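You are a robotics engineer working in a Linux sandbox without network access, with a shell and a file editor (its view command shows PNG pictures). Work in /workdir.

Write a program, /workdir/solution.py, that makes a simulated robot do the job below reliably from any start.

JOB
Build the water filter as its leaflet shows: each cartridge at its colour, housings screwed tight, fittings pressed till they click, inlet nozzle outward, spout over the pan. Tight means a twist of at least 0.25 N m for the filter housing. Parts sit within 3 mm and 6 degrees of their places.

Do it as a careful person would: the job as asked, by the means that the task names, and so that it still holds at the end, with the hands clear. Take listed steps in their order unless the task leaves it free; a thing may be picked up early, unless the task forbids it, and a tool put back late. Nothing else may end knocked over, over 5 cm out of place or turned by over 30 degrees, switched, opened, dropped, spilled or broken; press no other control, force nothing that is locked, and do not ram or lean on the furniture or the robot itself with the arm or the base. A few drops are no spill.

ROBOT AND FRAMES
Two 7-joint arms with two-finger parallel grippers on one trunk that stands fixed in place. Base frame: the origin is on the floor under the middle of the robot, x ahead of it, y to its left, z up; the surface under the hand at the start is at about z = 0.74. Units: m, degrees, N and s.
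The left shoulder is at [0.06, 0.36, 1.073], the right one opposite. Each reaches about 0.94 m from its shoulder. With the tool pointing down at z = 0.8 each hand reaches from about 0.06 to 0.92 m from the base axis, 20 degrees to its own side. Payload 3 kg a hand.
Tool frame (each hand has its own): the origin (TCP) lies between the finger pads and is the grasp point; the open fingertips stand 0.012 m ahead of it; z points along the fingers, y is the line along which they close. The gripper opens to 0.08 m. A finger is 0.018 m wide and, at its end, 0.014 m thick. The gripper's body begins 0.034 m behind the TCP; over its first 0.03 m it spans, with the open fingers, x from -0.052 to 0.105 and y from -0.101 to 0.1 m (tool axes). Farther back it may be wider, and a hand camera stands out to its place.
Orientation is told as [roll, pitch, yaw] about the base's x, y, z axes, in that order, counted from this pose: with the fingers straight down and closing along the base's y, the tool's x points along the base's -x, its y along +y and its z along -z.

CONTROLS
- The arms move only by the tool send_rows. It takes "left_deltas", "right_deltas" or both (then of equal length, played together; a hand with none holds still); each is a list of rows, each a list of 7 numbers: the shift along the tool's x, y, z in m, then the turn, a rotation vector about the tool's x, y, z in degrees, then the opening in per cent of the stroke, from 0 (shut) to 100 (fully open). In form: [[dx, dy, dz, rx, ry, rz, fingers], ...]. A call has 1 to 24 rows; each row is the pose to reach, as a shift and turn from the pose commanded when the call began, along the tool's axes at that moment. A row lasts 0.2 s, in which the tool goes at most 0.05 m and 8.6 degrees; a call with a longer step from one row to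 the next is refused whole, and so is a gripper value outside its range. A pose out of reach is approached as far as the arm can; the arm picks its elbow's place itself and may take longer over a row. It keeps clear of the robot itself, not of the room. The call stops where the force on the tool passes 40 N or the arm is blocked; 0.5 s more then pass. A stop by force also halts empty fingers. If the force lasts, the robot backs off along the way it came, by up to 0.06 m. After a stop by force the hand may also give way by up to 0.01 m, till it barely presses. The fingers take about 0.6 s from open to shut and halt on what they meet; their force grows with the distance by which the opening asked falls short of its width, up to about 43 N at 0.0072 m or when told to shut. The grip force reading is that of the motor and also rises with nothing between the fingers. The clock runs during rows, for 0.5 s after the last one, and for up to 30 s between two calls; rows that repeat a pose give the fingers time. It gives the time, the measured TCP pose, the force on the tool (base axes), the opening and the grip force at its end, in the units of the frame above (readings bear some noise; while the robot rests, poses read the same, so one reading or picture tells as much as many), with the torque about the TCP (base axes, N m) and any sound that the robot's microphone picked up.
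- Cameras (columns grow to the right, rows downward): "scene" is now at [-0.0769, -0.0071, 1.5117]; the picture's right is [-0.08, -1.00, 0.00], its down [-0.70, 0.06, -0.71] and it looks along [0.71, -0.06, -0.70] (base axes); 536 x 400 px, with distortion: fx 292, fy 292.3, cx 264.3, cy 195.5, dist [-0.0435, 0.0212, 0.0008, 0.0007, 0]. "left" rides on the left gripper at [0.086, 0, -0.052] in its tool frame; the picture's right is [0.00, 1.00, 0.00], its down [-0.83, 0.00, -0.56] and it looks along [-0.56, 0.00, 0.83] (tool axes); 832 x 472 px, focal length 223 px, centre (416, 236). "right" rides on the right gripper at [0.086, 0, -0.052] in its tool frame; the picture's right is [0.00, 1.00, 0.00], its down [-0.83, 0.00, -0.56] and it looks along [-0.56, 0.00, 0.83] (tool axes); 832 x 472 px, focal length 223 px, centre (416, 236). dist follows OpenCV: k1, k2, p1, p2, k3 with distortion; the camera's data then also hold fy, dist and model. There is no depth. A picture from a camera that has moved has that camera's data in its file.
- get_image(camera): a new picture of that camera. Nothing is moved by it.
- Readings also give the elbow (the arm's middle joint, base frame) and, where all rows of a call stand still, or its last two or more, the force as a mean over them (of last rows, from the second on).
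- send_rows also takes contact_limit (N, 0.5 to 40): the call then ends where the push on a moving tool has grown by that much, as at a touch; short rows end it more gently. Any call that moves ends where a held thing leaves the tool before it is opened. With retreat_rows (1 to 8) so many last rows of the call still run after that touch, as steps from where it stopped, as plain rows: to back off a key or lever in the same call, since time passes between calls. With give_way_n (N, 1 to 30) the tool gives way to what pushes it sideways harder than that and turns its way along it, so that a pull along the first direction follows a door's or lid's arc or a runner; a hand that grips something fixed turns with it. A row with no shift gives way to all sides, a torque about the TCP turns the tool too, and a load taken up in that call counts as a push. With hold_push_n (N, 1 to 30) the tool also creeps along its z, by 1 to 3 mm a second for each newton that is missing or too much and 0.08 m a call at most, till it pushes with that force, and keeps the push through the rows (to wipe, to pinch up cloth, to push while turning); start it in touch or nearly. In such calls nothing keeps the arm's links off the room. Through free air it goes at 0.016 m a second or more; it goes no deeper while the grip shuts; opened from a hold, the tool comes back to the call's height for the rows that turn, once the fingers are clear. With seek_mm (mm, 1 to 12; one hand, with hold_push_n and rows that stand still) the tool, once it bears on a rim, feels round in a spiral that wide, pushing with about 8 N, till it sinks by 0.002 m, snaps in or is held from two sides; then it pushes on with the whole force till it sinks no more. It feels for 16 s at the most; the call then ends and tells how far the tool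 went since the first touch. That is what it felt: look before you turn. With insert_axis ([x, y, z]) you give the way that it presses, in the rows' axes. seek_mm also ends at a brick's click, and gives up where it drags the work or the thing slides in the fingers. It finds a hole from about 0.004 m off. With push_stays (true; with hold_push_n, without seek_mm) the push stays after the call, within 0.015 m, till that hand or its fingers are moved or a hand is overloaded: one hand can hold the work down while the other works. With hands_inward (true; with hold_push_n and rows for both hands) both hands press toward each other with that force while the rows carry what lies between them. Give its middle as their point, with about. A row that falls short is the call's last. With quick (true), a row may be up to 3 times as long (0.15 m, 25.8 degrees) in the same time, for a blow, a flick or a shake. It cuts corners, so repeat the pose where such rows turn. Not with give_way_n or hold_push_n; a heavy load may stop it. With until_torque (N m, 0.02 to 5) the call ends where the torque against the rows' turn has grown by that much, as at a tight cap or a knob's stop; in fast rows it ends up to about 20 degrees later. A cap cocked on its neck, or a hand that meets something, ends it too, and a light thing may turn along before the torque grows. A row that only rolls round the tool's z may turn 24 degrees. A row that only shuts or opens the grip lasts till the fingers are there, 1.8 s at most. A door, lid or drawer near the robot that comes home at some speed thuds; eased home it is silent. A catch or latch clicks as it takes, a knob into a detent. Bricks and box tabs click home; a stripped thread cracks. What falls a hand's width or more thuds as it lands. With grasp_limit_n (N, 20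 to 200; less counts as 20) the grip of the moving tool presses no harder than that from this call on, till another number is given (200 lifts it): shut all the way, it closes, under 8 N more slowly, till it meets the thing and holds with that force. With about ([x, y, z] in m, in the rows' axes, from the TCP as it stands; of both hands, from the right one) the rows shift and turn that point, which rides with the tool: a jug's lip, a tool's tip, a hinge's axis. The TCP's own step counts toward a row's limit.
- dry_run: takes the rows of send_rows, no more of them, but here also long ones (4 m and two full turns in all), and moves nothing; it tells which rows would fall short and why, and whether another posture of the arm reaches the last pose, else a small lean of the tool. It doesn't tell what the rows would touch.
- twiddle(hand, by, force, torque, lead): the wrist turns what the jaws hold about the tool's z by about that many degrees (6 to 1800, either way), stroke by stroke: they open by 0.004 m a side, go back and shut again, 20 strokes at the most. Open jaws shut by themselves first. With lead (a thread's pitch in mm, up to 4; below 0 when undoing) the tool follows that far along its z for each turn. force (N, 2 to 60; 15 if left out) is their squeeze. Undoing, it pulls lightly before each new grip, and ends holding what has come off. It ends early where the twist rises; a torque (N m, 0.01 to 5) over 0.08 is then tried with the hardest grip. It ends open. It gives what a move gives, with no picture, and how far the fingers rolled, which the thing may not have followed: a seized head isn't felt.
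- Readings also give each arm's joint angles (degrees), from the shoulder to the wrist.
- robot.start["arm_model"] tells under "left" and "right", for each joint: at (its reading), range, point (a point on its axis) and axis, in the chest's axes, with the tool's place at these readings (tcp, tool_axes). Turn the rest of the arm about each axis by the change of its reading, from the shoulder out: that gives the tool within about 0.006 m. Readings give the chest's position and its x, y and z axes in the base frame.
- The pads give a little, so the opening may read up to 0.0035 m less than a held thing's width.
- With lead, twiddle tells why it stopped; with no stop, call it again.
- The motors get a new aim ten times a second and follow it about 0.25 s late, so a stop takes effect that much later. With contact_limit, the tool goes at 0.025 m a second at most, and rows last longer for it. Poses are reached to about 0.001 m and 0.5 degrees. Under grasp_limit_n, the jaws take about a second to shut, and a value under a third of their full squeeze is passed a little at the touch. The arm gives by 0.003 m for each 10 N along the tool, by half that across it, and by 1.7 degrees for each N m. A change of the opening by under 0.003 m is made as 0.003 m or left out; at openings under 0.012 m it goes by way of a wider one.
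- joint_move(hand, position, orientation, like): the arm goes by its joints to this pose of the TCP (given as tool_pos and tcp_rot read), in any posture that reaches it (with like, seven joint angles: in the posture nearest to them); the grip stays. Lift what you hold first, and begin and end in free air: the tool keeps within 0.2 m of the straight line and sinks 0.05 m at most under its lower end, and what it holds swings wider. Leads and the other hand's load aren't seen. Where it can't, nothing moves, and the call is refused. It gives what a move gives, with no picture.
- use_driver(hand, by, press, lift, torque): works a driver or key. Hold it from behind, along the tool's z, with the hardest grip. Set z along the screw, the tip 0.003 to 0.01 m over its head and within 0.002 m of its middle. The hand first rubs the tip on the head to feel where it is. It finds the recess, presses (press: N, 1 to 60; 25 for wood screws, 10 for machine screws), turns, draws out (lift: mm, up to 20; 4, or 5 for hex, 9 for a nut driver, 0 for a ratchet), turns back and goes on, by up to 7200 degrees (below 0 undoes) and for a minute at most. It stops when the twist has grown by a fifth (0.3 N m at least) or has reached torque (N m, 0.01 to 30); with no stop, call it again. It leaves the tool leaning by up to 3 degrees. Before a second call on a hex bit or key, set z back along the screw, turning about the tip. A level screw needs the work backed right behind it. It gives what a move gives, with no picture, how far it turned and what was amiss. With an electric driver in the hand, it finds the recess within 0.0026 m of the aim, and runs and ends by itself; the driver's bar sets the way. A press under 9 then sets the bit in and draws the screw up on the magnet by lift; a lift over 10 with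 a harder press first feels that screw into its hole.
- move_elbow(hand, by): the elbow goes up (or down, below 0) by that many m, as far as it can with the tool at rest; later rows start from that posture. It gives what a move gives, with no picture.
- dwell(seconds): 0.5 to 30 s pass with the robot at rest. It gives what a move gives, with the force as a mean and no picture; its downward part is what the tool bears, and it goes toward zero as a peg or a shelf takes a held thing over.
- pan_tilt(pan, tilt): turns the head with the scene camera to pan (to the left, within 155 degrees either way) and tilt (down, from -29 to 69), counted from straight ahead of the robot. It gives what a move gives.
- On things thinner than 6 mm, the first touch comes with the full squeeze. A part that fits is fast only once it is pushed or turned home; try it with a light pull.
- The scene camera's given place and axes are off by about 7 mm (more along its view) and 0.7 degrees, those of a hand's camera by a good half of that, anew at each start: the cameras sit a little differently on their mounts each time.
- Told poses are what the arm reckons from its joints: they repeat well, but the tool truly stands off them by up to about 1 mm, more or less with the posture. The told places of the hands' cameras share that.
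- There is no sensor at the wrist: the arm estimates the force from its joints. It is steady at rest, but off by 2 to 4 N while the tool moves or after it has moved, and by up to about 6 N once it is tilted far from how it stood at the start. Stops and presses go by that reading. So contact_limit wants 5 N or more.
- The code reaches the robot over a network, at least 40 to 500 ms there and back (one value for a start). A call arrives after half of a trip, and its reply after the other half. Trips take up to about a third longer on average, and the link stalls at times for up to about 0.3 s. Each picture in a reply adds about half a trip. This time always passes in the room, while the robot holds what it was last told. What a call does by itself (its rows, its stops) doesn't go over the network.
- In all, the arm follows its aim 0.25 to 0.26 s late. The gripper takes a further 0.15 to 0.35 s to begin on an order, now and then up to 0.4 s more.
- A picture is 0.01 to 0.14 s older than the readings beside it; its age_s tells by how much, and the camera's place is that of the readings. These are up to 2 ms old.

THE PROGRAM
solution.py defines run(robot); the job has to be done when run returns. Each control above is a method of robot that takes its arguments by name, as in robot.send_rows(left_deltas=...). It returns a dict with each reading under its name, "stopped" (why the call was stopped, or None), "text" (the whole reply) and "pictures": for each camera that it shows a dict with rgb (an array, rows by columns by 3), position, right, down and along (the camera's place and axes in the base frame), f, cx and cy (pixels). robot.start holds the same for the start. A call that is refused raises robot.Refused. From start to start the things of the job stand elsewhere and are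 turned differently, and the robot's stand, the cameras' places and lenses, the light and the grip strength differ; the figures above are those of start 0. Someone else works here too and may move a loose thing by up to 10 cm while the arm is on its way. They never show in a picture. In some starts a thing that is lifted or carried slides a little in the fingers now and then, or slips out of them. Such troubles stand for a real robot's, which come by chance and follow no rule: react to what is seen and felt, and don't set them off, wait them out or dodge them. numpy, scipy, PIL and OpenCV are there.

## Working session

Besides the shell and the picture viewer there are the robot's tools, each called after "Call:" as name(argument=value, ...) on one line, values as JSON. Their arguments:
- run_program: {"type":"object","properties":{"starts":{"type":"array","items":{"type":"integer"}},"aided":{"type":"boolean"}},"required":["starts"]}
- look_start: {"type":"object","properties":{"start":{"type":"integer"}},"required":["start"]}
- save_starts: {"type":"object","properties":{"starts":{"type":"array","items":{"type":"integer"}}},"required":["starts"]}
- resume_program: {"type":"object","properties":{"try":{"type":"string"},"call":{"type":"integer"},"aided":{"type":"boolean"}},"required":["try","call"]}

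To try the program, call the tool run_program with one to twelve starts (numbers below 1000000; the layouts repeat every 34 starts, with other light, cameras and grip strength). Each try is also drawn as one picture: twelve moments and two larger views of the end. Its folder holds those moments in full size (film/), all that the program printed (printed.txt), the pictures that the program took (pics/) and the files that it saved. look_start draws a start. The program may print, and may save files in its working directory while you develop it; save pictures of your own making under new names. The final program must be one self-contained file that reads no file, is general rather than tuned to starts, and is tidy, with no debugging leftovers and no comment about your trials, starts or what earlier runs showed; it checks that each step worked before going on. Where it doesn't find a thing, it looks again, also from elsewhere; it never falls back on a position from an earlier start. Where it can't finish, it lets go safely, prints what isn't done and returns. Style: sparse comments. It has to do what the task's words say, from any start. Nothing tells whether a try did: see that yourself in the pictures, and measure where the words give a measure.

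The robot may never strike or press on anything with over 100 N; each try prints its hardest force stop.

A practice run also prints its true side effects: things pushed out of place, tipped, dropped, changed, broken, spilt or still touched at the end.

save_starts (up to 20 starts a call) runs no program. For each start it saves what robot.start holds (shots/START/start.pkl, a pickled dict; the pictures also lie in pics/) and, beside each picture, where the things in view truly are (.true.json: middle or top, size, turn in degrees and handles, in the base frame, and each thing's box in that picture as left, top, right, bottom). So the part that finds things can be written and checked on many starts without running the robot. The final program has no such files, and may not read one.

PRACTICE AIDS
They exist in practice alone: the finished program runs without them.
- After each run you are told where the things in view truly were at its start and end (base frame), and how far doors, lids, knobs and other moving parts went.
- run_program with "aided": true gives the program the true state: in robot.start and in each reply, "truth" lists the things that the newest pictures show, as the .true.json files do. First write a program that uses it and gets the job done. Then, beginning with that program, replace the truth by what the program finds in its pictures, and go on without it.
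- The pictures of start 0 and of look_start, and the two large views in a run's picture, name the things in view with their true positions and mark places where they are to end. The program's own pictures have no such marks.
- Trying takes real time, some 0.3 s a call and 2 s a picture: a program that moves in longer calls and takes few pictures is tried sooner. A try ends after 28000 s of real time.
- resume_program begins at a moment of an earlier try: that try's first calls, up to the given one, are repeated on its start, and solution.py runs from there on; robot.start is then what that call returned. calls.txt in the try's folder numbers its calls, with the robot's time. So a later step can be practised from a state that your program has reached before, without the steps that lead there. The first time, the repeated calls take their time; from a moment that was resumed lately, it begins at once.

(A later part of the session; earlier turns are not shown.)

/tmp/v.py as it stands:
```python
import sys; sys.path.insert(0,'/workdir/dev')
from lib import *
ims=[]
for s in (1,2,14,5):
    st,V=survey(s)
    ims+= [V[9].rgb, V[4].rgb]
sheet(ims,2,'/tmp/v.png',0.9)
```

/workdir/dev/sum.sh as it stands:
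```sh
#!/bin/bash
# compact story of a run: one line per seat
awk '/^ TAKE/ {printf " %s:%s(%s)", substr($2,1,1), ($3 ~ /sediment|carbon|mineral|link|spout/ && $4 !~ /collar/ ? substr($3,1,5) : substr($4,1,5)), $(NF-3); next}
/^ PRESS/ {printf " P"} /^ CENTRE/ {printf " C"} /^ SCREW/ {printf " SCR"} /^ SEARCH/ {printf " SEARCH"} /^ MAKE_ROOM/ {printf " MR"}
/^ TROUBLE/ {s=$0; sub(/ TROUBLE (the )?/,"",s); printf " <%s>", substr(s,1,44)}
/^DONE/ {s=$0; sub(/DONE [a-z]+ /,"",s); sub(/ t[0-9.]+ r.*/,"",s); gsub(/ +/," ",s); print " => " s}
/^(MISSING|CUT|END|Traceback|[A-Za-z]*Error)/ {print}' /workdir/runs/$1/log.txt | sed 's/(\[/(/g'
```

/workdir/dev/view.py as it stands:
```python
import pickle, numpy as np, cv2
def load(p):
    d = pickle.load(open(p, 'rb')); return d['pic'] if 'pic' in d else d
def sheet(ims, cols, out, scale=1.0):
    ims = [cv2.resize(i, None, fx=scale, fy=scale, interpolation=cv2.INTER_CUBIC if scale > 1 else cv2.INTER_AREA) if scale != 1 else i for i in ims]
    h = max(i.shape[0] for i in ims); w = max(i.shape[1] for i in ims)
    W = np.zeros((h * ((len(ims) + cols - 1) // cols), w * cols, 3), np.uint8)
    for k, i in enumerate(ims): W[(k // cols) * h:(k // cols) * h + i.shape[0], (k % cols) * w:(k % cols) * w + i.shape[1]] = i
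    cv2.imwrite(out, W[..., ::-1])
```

```bash
cd /workdir; ls runs/030_start3 | grep -v "^v[0-9]\|^ck"; cat runs/030_start*/printed.txt; for s in 1 3 4 6 8 10 16 17 18; do echo $s $(grep -a "BEARING" runs/030_start$s/log.txt | cut -c1-75 | tr '\n' ';'); done; dev/sum.sh 030_start4 | tail -3;  dev/sum.sh 030_start12 | tail -3 | cut -c1-900
```

```text
calls.txt
film
film.png
log.txt
pics
printed.txt
solution.py
cut short
1 BEARING v68 inlet elbow -0.9 (-49.9 150.0 799.4) tilt 0.1 q 0.65 e 0.55 f; BEARING v166 spout -0.6 (44.9 -135.5 860.3) tilt 0.2 q 0.58 e 0.48 f 0.61;
3 BEARING v68 inlet elbow 1.1 (-50.2 150.6 799.6) tilt 0.0 q 0.65 e 0.55 f ; BEARING v283 spout 2.6 (45.2 -135.3 860.3) tilt 0.0 q 0.63 e 0.53 f 0.53 ;
4 BEARING v96 inlet elbow 1.1 (-49.9 149.7 799.8) tilt 0.1 q 0.70 e 0.60 f ; BEARING v194 spout 0.8 (45.3 -135.2 860.6) tilt 0.2 q 0.61 e 0.51 f 0.60 ;
6 BEARING v58 inlet elbow 0.6 (-50.0 149.9 800.0) tilt 0.1 q 0.72 e 0.62 f ; BEARING v167 spout 1.2 (45.4 -135.5 860.2) tilt 0.1 q 0.63 e 0.53 f 0.54 ;
8 BEARING v94 inlet elbow -0.2 (-50.0 150.0 799.9) tilt 0.1 q 0.70 e 0.60 f; BEARING v192 spout -1.6 (45.0 -135.2 860.1) tilt 0.1 q 0.60 e 0.50 f 0.69;
10 BEARING v58 inlet elbow -0.7 (-50.0 149.9 799.8) tilt 0.1 q 0.68 e 0.58 f; BEARING v156 spout 0.6 (44.5 -135.4 860.3) tilt 0.2 q 0.58 e 0.48 f 0.57 ;
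16 BEARING v102 inlet elbow 1.2 (-49.6 149.5 799.7) tilt 0.2 q 0.69 e 0.59 f; BEARING v212 spout 1.5 (45.2 -135.2 860.4) tilt 0.3 q 0.59 e 0.49 f 0.60 ;
17 BEARING v100 inlet elbow 1.0 (-49.8 149.8 799.9) tilt 0.1 q 0.68 e 0.58 f; BEARING v211 spout -0.9 (45.4 -135.1 860.2) tilt 0.2 q 0.65 e 0.55 f 0.66;
18 BEARING v98 inlet elbow 0.8 (-49.9 149.8 799.8) tilt 0.1 q 0.75 e 0.65 f ; BEARING v191 spout -0.2 (45.2 -135.4 860.6) tilt 0.2 q 0.63 e 0.53 f 0.74;
 f:housi(c1120) d:housi(c1150) SCR => housing off [-0.3 0.3 -0.1] turn 0.7 [c1198
 d:spout(c1198) => off [ 0.3 -0.2 -0.1] turn 0.8 [c1246
END [c1248 t2775.8 r2736 u494]
 d:housi(c970) SCR => housing off [0.6 1.1 0.5] turn 1.0 [c1022
 d:spout(c1022) <spout doesn't go in> SEARCH d:spout(c1171) <spout isn't where it was> SEARCH MR <spout can't be got at> MR <spout can't be got at> MR <spout can't be got at> MR <spout can't be got at> MR <spout can't be got at> MR <spout can't be got at> MR <spout can't be got at> MR <spout can't be got at> MR <spout can't be got at> MR <spout can't be got at> MR <spout can't be got at> MR <spout can't be got at> MR <spout can't be got at> MR <spout can't be got at>CUT SHORT
END [c1574 t3268.7 r3290 u804]
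```

View /workdir/runs/030_start12/film.png

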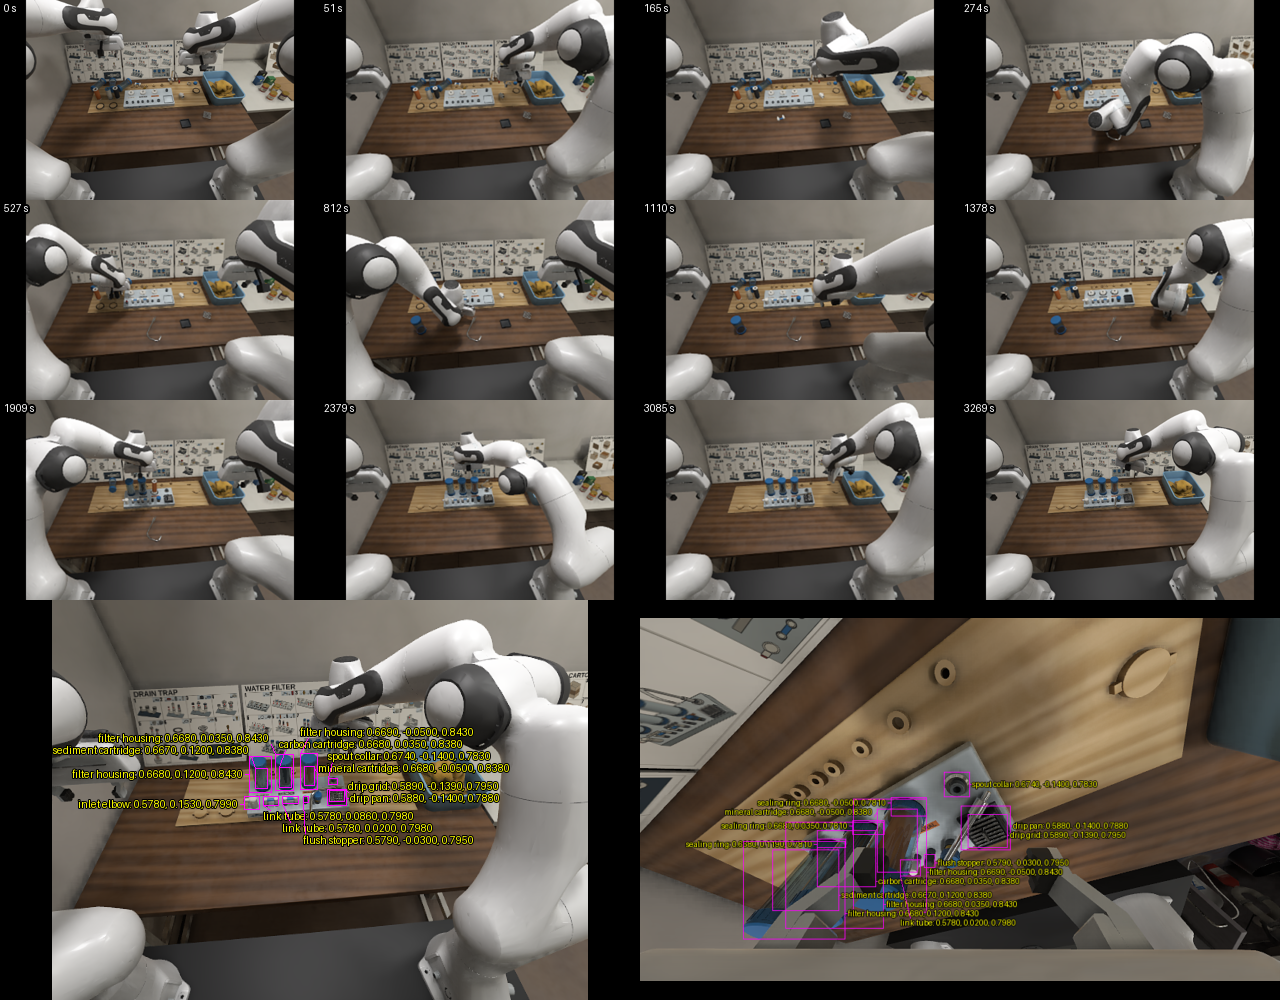

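```bash
cd /workdir; cat dev/lg.sh; W=190 dev/lg.sh 030_start12 3 1022 1330 | head -90
```

```text
#!/bin/bash
# lg.sh RUN level(0 top,1 skills,2 fits,3 details,4 calls) [from call] [to call]
awk -v L=${2:-1} -v A=${3:-0} -v B=${4:-99999} '{ if (match($0,/\[c[0-9]+ /)) c=substr($0,RSTART+2,RLENGTH-3)+0; else if (match($0,/^    c[0-9]+ /)) c=substr($0,6,RLENGTH-6)+0; match($0,/^ */); if (c>=A && c<=B && (RLENGTH<=L || (L>=2 && $0 ~ /! / && $0 !~ /touch/))) print }' /workdir/runs/$1/log.txt | cut -c1-${W:-260}
== filter housing (40.0 -45.0 844.0) [c1022 t2154.3 r2463 u458]
DONE filter housing off [0.6 1.1 0.5] turn 1.0 [c1022 t2154.3 r2463 u458]
== spout (45.0 -135.0 860.7) [c1022 t2154.3 r2463 u458]
  plan direct spout (-229.2 -0.1 748.8) tilt 92  3.7 r w9+16 lean 32 6.8s
 TAKE direct spout 3.7 r w9+16 lean 32 tcp (0.0 -8.0 -19.6) [c1022 t2154.3 r2470 u461]
   audit v166 spou 0.55/0.59/0.9
  LOCATE v[166, 167] spout (-229.2 -0.1 748.8) -> (-229.5 0.7 748.8) tilt 92 turn 0.2 q 0.64 e 0.54 f 0.72 s 1.7 lead 0.64
   audit v167 spou 0.60/0.72/0.8
  INHAND v168 (-20.7 0.0 -2.7) d [-3.   0.1  5.1] r [-0.2 -0.   0.4] #6 q 0.78 e 0.68 f 0.75 s 0.5 lead 1.00
 INSERT spout [c1039 t2186.4 r2488 u464]
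  carried to (45.0 -135.0 860.7) tilt 0 lean 60 [c1043 t2197.6 r2495 u465]
  INHAND v169 (-23.7 0.1 2.4) d [ 0.  -0.5 -0. ] r [ 0.2 -0.1 -0.3] #0 q 0.71 e 0.61 f 0.64 s 0.5 lead 1.00
   register [-0.2  0.6] 0.5 n 758 e 0.65
   lower 6 N -> 14.8 clicks 3 xy [ 0.6 -0.3]
   lower 10 N -> 14.8 clicks 3 xy [ 0.3 -0.6]
   lower 6 N -> 14.7 clicks 3 xy [0.2 0.8]
   lower 10 N -> 14.7 clicks 3 xy [0.3 0.6]
   lower 6 N -> 14.8 clicks 3 xy [0.  0.2]
   lower 10 N -> 14.8 clicks 3 xy [ 0.2 -0.3]
   lower 6 N -> 14.7 clicks 3 xy [-0.3  0.2]
   lower 10 N -> 14.7 clicks 3 xy [-0.3 -0.1]
   lower 6 N -> 14.7 clicks 3 xy [-0.3  0.8]
   lower 10 N -> 14.7 clicks 3 xy [-0.1  0.5]
   lower 6 N -> 14.7 clicks 3 xy [-0.6 -0.1]
   lower 10 N -> 14.7 clicks 3 xy [-0.4 -0.3]
   lower 6 N -> 14.6 clicks 3 xy [0.2 0.6]
   lower 10 N -> 14.6 clicks 3 xy [0.5 0.4]
   lower 6 N -> 14.5 clicks 3 xy [ 0.2 -0.3]
   lower 10 N -> 14.5 clicks 3 xy [ 0.  -0.3]
   lower 6 N -> 14.8 clicks 3 xy [0.8 0.9]
   lower 10 N -> 14.8 clicks 3 xy [0.7 0.7]
   lower 6 N -> 14.6 clicks 3 xy [0.  0.5]
   lower 10 N -> 14.5 clicks 3 xy [0.1 0.3]
   lower 6 N -> 14.8 clicks 3 xy [-0.5  0.3]
   lower 10 N -> 14.8 clicks 3 xy [-0.4  0.1]
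 TROUBLE the spout doesn't go in
 RECOVER spout [c1090 t2269.4 r2556 u466]
 INSERT spout [c1090 t2269.4 r2556 u466]
  carried to (154.7 -184.8 829.5) tilt 0 lean 60 [c1094 t2274.9 r2559 u467]
  INHAND v170 (-23.7 -0.4 2.4) d [-0.3 -0.2 -1.2] r [ 0.  -0.  -0.1] #1 q 0.56 e 0.56 f 0.01 s 0.5 lead 1.00
   register [-0.4  0.7] 1.3 n 438 e 0.54
   lower 5 N -> 16.7 clicks 3 xy [-0.   0.1]
   lower 5 N -> 16.8 clicks 3 xy [-0.2  0. ]
   lower 5 N -> 16.8 clicks 3 xy [0.7 0. ]
   lower 5 N -> 16.8 clicks 3 xy [-0.6 -0. ]
   lower 5 N -> 16.9 clicks 3 xy [ 0.3 -0.5]
   lower 5 N -> 16.8 clicks 3 xy [-0.   0.2]
   lower 5 N -> 16.8 clicks 3 xy [0.4 0.5]
   lower 5 N -> 16.8 clicks 3 xy [-0.   0.1]
   lower 5 N -> 16.8 clicks 3 xy [-0.1 -0.4]
   lower 5 N -> 16.8 clicks 3 xy [-0.4  0.2]
   lower 5 N -> 16.7 clicks 3 xy [0.7 0.3]
 SET_DOWN  [c1130 t2322.9 r2583 u468]
 trouble in set_down the place is out of reach
== spout (45.0 -135.0 860.7) [c1134 t2328.8 r2586 u468]
 SEARCH spout [c1134 t2328.8 r2586 u468]
  FOUND spout (158.0 -133.7 763.3) tilt 77 az 143 least 0.58 last q 0.60 e 0.50 f 0.61 s 2.5 lead 0.55
 STUDY spout [c1151 t2353.4 r2621 u483]
  LOCATE v[174, 175, 176, 177] spout (158.0 -133.7 763.3) -> (157.8 -134.5 762.5) tilt 77 turn 0.7 q 0.62 e 0.52 f 0.70 s 5.4 lead 0.94
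  plan direct spout (157.8 -134.5 762.5) tilt 77  3.2 r w9+16 lean 9 1.6s
 TAKE direct spout 3.2 r w9+16 lean 9 tcp (0.0 -4.0 4.0) [c1171 t2399.3 r2642 u489]
   audit v178 spou 0.51/0.74/1.1
  LOCATE v[178, 179] spout (157.8 -134.5 762.5) -> (156.5 -133.8 758.8) tilt 76 turn 1.8 q 0.60 e 0.50 f 0.78 s 2.0 lead 0.99
   audit v179
  INHAND v180 (2.2 0.0 7.8) d [-0.3 -0.5 -0.2] r [-0.1  0.3  0.2] #0 q 0.67 e 0.57 f 0.78 s 0.7 lead 1.00
 INSERT spout [c1193 t2436.4 r2660 u491]
  carried to (45.0 -135.0 860.7) tilt 0 lean 74 [c1197 t2445.3 r2665 u492]
  INHAND v181 (1.8 -0.5 7.6) d [-0.  -0.1 -0.1] r [ 0.4  0.2 -0.1] #0 q 0.64 e 0.54 f 0.56 s 0.8 lead 1.00
   register [ 0.3 -0. ] 2.9 n 726 e 0.65
   lower 6 N -> 14.6 clicks 3 xy [ 0.5 -0.1]
   lower 12 N -> 14.6 clicks 3 xy [ 0.4 -0.2]
   lower 20 N -> 13.7 clicks 3 xy [ 0.6 -0. ]
   lower 6 N -> 13.7 clicks 3 xy [-0.6  0.1]
   lower 12 N -> 13.7 clicks 3 xy [-0.2  0.2]
   lower 20 N -> 13.6 clicks 3 xy [0.1 0.8]
   lower 6 N -> 13.6 clicks 3 xy [-0.3 -0. ]
   lower 12 N -> 13.6 clicks 3 xy [-0. -0.]
   lower 20 N -> 13.3 clicks 3 xy [0.2 0.7]
   lower 6 N -> 4.4 clicks 3 xy [-1.2 -1. ]
   lower 12 N -> 4.2 clicks 3 xy [-0.3 -0.2]
   lower 20 N -> 2.4 clicks 3 xy [0.6 1.1]
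   lower 20 N -> 1.6 clicks 3 xy [1.  2.1]
   lower 27 N -> -8.6 clicks 3 xy [-0.   0.6]
   lower 34 N -> -8.9 clicks 3 xy [0.1 1.1]
   register [ 0.7 -1. ] 4.0 n 1328 e 0.66
  LOCATE v[182, 183] spout (44.0 -133.9 851.7) -> LOST q 0.26 e 0.23 f 0.13 s 1.6 lead 0.26
 STUDY spout [c1233 t2513.3 r2730 u496]
  LOCATE v[183, 184, 185, 186] spout (44.0 -133.9 851.7) -> LOST q 0.00 e 0.20 f -0.14 s 5.6 lead 1.00
 TROUBLE the spout isn't where it was
 RECOVER spout [c1243 t2530.4 r2739 u498]
```

```bash
cd /workdir; cat dev/v.py; cat dev/lib.py; W=200 dev/lg.sh 030_start12 4 1022 1050 | head -50
```

```text
# v.py RUN x y z half n n n ... : crops round a place, with the known parts outlined if half is negative
from lib import *
run=sys.argv[1]; c=np.array(sys.argv[2:5],float)/1e3; half=float(sys.argv[5])/1e3; ims=[]
for n in map(int,sys.argv[6:]):
    job=replay(run,n); v=job.views[0]
    sol=[s for p in job.bench.parts if p.pose is not None and norm(place(job.where(p))-c)<abs(half)+p.kind.radius for s in moved(job.where(p),p.kind.solids)] if half<0 else []
    ims.append(label(bright(draw(v,sol or ROOM[3:4],SAME,abs(half),300,0.003 if abs(half)>0.06 else 0.0015,c)),f'v{n}'))
while len(ims)%4 and len(ims)>4: ims.append(ims[0]*0)
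cv2.imwrite('/workdir/dev/o.png',np.vstack([np.hstack(ims[k:k+4]) for k in range(0,len(ims),4)])[...,::-1])
import glob, pickle, os, time, sys
for _f in sorted(glob.glob('/workdir/src/[a-z]_*.py')): exec(compile(open(_f).read(), _f, 'exec'))
from view import sheet, load
np.set_printoptions(precision=3, suppress=True, linewidth=200)
CAM = frame(np.array([[0, 1, 0], [-0.8265, 0, -0.563], [-0.563, 0, 0.8265]]).T, (0.086, 0, -0.052))
class FakeArm:
    def __init__(s, side): s.side = side; s.mount = CAM; s.anchor = SAME; s.gap = 0.08; s.balance = np.ones(3)
def campose(P):
    u, _, v = np.linalg.svd(np.c_[P['right'], P['down'], P['along']]); return frame(u @ v, P['position'])
def toolpose(r, side): return frame(Rotation.from_euler('xyz', r[side + '_tcp_rot'], degrees=True).as_matrix(), r[side + '_tool_pos']) @ DOWN
def mkview(arm, d, fix=SAME):
    arm.gap = d.get('gap', 0.08); arm.told = d['pose'] if 'pose' in d else fix @ campose(d['pic']) @ inverse(CAM)
    v = View(arm, d['pic']); v.target = d.get('target'); return v
def cal(arm, views, key):
    f = f'/workdir/dev/cache/cal{key}.pkl'
    if not os.path.exists(f):
        e = calibrate(arm, views); pickle.dump((arm.mount, arm.anchor, arm.balance, e), open(f, 'wb'))
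    arm.mount, arm.anchor, arm.balance, arm.e = pickle.load(open(f, 'rb'))
def session(s):
    d = f'/workdir/runs/007_start{s}'; st = pickle.load(open(d + '/start.pkl', 'rb')); out = {}
    for c in 'LR':
        arm = FakeArm(c)
        for f in sorted(glob.glob(f'{d}/{c}_*.pkl'), key=lambda f: f[-7:]): out.setdefault(f.split('_')[-2], []).append(mkview(arm, pickle.load(open(f, 'rb'))))
        cal(arm, [v for v in out['base'] if v.arm is arm], f's{s}{c}')
    for t in st['truth']: t['p'] = np.array(t['centre']) - place(st['S'])
    return st, out
SETS = {int(d.split('start')[1]): d for d in sorted(glob.glob('/workdir/runs/00[45]_start*')) if os.path.exists(d + '/R4.pkl')}
def survey(s):
    d = SETS[s]; st = pickle.load(open(d + '/start.pkl', 'rb')); out = []; r = pickle.load(open(f'/workdir/shots/{s}/start.pkl', 'rb'))
    for c, side in zip('LR', ('left', 'right')):
        arm = FakeArm(c); fix = toolpose(r, side) @ CAM @ inverse(campose(r['pictures'][side]))
        vs = [mkview(arm, pickle.load(open(f'{d}/{c}{k}.pkl', 'rb')), fix) for k in range(5)]; cal(arm, vs, f'{s}{c}'); out += vs
    st['S'] = shift(st['C'] - [0.0005, 0, 0])
    for t in st['truth']: t['p'] = np.array(t['centre']) - place(st['S'])
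    return st, out
def outline_px(v, solids, T, step=0.001):
    eye = apply(inverse(T), place(v.pose)); P = np.vstack([s.outline(eye, step)[0] for s in solids])
    ok = (cast(solids, eye, P - eye, 1e-4) > 0.999) & (distance(solids, P) > -1e-4); P = apply(T, P[ok]); return P[apply(inverse(v.pose), P)[:, 2] > 0.01]
def draw(v, solids, T, half=None, size=240, step=0.001, centre=None):
    P = outline_px(v, solids, T, step); c = place(T) if centre is None else np.array(centre); eye = place(v.pose)
    half = half or (norm(P - c).max() * 1.25 if len(P) else 0.03)
    a = unit(c - eye); r = unit(np.cross(a, Z + 0.05 * X)); d = np.cross(a, r); t = np.linspace(-half, half, size)
    im = cv2.remap(v.rgb, v.project(c + t[None, :, None] * r + t[:, None, None] * d).astype(np.float32), None, cv2.INTER_CUBIC)
    Q = eye + (P - eye) * (norm(c - eye) / ((P - eye) @ a))[:, None] - c
    uv = np.round((np.c_[Q @ r, Q @ d] / half + 1) / 2 * (size - 1)).astype(int); uv = uv[((uv >= 0) & (uv < size)).all(1)]
    im[uv[:, 1], uv[:, 0]] = (0, 255, 0); return im
def overlay(v, items, step=0.002):
    im = v.rgb.copy()
    for solids, T in items:
        uv = np.round(v.project(outline_px(v, solids, T, step))).astype(int); uv = uv[((uv >= 0) & (uv < v.size)).all(1)]; im[uv[:, 1], uv[:, 0]] = (0, 255, 0)
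    return im
def label(im, text):
    im = np.ascontiguousarray(im)
    for k, t in enumerate(text.split('\n')):
        cv2.putText(im, t, (2, 11 + 12 * k), 0, 0.38, (0, 0, 0), 3); cv2.putText(im, t, (2, 11 + 12 * k), 0, 0.38, (255, 255, 0), 1)
    return im
def show(S,f,w,size=300):
    kind=S.kind; rel=inverse(w.pose)@f.pose
    P,n,off,st=w.edges(kind.seen,rel,1.5); m=np.minimum(2*st,1)*np.exp(-(off/0.8)**2)
    c=w.view.project(place(f.pose)[None])[0]; uv=w.view.pixels(apply(rel,P)); h=abs(uv-c).max()*1.2
    M=np.array([[size/2/h,0,size/2-c[0]*size/2/h],[0,size/2/h,size/2-c[1]*size/2/h]])
    im=cv2.warpAffine((255*(w.view.rgb/255.)**0.7).astype(np.uint8),M,(size,size),flags=cv2.INTER_CUBIC)
    for (u,v),k in zip(uv@M[:,:2].T+M[:,2],m): cv2.circle(im,(int(u),int(v)),1,(int(255*(1-k)),int(255*k),0),-1)
    return im
ims=[]
KINDS={k.name:k for k in LARGE+SMALL}
def loadv(f):
    d=pickle.load(open(f,'rb')); a=FakeArm('x'); a.anchor,a.mount,a.balance,a.told,a.gap=d['anchor'],d['mount'],d['balance'],d['tool'],d['gap']
    L=d['lens']; v=View(a,dict(rgb=d['rgb'],f=L[0,0],cx=L[0,2]+0.5,cy=L[1,2]+0.5)); v.parts=[(KINDS[n],(a.anchor@a.told@T if h else T)) for n,T,h in d['parts'] if T is not None]; v.name=os.path.basename(f)[:-4]; return v
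def crop(v,c,half=0.04,size=400,lines=False):
    im=draw(v,[s for k,T in v.parts for s in moved(T,k.solids) if norm(place(T)-c)<half*1.5]+SOCKETS if lines else ROOM[3:],SAME,half,size,centre=c); return label((255*(im/255.)**0.8).astype(np.uint8),v.name)
def RUN(r): return glob.glob(f'/workdir/runs/{r}')[0] if '_' in r else None
class RArm(FakeArm):
    load = None
    pose = property(lambda s: s.anchor @ s.told)
    def look(s): return s.view
def replay(run, n, *more):
    """A Lookout as it was at view n; job.views has that view and the more."""
    job = Job.__new__(Job); job.bench = Bench(); job.views = []
    for k in (n, *more)[::-1]:
        d = pickle.load(open(f'/workdir/runs/{run}/v{k:03d}.pkl', 'rb')); a = RArm(d['side'])
        a.anchor, a.mount, a.balance, a.told, a.gap = d['anchor'], d['mount'], d['balance'], d['tool'], d['gap']
        L = d['lens']; a.view = View(a, dict(rgb=cv2.imdecode(d['png'], 1), f=L[0, 0], cx=L[0, 2] + 0.5, cy=L[1, 2] + 0.5)); a.view.n = k; job.views.insert(0, a.view)
    for p, (_, T, h) in zip(job.bench.parts, d['parts']):
        p.pose, p.held = T, h
        if h: a.load = p
    job.arm, job.arms = a, [a]
    return job
def bright(im, g=0.75): return (255 * (im / 255.) ** g).astype(np.uint8)
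def part_of(job, name, near=None):
    ps = [p for p in job.bench.parts if name in p.kind.name and p.pose is not None]
    return min(ps, key=lambda p: norm(place(job.where(p)) - np.array(near) / 1e3)) if near is not None else ps[0]
def checkpoint(run, call):
    """The Job as it was at a checkpoint (no robot)."""
    d = pickle.load(open(f'/workdir/runs/{run}/ck{call:04d}.pkl', 'rb'))
    class R: start = d['start']
    job = Job(R); parts = job.bench.parts; seats = [s for step in STEPS for s in step]
    for a, s in zip(job.arms, d['arms']): vars(a).update({'datum': s['anchor'], **s})
    for p, s in zip(parts, d['parts']): vars(p).update(s)
    job.arm = job.arms[d['arm']]
    for k, v in d['done'].items(): parts[v].seat = seats[k]
    return job
def mm(T): return (place(T) * 1e3).round(1)
def showplan(pl): return f'{pl.cost:.1f} {pl.arm.side[0]} w{pl.width * 1e3:.0f}+{(pl.gap - pl.width) * 1e3:.0f} lean {angle((pl.part.pose @ pl.tool)[:3, 2], -Z):.0f} tcp {mm(pl.tool)}' if pl else 'none'
== filter housing (40.0 -45.0 844.0) [c1022 t2154.3 r2463 u458]
DONE filter housing off [0.6 1.1 0.5] turn 1.0 [c1022 t2154.3 r2463 u458]
== spout (45.0 -135.0 860.7) [c1022 t2154.3 r2463 u458]
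  plan direct spout (-229.2 -0.1 748.8) tilt 92  3.7 r w9+16 lean 32 6.8s
 TAKE direct spout 3.7 r w9+16 lean 32 tcp (0.0 -8.0 -19.6) [c1022 t2154.3 r2470 u461]
    c1023 2162.6 l joint  p=(-99.9 196.4 1163.6) F=[1.0, -0.0, -1.0] gap=72.6 dq=3 
    c1024 2165.2 l joint  p=(-327.0 366.2 1149.8) F=[3.0, 1.0, -0.0] gap=72.6 dq=0 
    c1025 2166.4 r send_  p=(-328.4 -354.0 1151.3) F=[-2.0, -2.0, -2.0] gap=25.1 
    c1026 2169.2 r joint  p=(-229.2 -0.6 939.7) F=[-0.0, -0.0, -1.0] gap=25.1 dq=3 
    c1027 2170.5 r dwell  p=(-229.2 -1.5 939.9) F=[-0.0, -1.0, -2.0] gap=25.1 
   audit v166 spou 0.55/0.59/0.9
    c1029 2173.4 r send_  p=(-228.7 -1.2 793.0) F=[-3.0, -0.0, -1.0] gap=25.1 
    c1030 2174.8 r dwell  p=(-228.8 -1.3 793.2) F=[-2.0, -0.0, -2.0] gap=25.1 
  LOCATE v[166, 167] spout (-229.2 -0.1 748.8) -> (-229.5 0.7 748.8) tilt 92 turn 0.2 q 0.64 e 0.54 f 0.72 s 1.7 lead 0.64
   audit v167 spou 0.60/0.72/0.8
    c1032 2178.1 r send_  p=(-229.4 -0.9 793.1) F=[-4.0, -2.0, -0.0] gap=25.1 
    c1033 2179.3 r send_  p=(-214.3 -8.2 761.7) F=[-3.0, -0.0, -0.0] gap=25.1 
    c1034 2180.9 r send_ {'contact_limit': 7} p=(-212.9 -8.8 757.8) F=[-3.0, -1.0, -2.0] gap=25.1 
    c1035 2182.3 r send_  p=(-213.1 -8.8 757.6) F=[-3.0, -1.0, -3.0] gap=8.9 
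    c1036 2183.9 r send_ {'contact_limit': 10} p=(-212.7 -8.5 765.5) F=[-2.0, -3.0, -4.0] gap=8.9 
    c1037 2185.1 r send_  p=(-212.2 -9.0 797.3) F=[-1.0, -1.0, -2.0] gap=8.9 
    c1038 2186.4 r dwell  p=(-212.5 -8.7 797.1) F=[-2.0, -1.0, -2.0] gap=8.9 
  INHAND v168 (-20.7 0.0 -2.7) d [-3.   0.1  5.1] r [-0.2 -0.   0.4] #6 q 0.78 e 0.68 f 0.75 s 0.5 lead 1.00
 INSERT spout [c1039 t2186.4 r2488 u464]
    c1040 2191.1 r send_  p=(-212.0 -9.0 940.1) F=[-2.0, -1.0, -4.0] gap=8.9 
    c1041 2193.5 r joint  p=(-121.3 -78.6 905.0) F=[-2.0, -1.0, -1.0] gap=8.9 dq=1 
    c1042 2195.9 r joint  p=(45.0 -148.3 939.7) F=[-0.0, 1.0, -3.0] gap=8.9 dq=0 
    c1043 2197.6 r send_  p=(45.3 -149.1 865.8) F=[-1.0, 2.0, -1.0] gap=8.9 
  carried to (45.0 -135.0 860.7) tilt 0 lean 60 [c1043 t2197.6 r2495 u465]
    c1044 2198.6 r send_ {'contact_limit': 6} p=(45.4 -149.1 864.7) F=[-1.0, 1.0, -1.0] gap=8.9 
    c1045 2199.9 r dwell  p=(45.4 -149.1 864.7) F=[-1.0, 0.0, -1.0] gap=8.9 
  INHAND v169 (-23.7 0.1 2.4) d [ 0.  -0.5 -0. ] r [ 0.2 -0.1 -0.3] #0 q 0.71 e 0.61 f 0.64 s 0.5 lead 1.00
   register [-0.2  0.6] 0.5 n 758 e 0.65
    c1047 2202.1 r send_  p=(44.7 -149.1 861.6) F=[-2.0, 1.0, -2.0] gap=8.9 
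    c1048 2204.7 r send_ {'contact_limit': 6} p=(45.2 -149.3 856.2) F=[-2.0, 1.0, -2.0] gap=8.9 ! ['stopped in row 9 (right hand): touch']
   lower 6 N -> 14.8 clicks 3 xy [ 0.6 -0.3]
    c1049 2206.7 r send_ {'contact_limit': 10} p=(44.9 -149.6 856.2) F=[-0.0, 1.0, -1.0] gap=8.9 ! ['stopped in row 6 (right hand): touch']
   lower 10 N -> 14.8 clicks 3 xy [ 0.3 -0.6]
    c1050 2207.7 r send_  p=(44.6 -149.5 859.0) F=[-1.0, 1.0, -0.0] gap=8.9 
```

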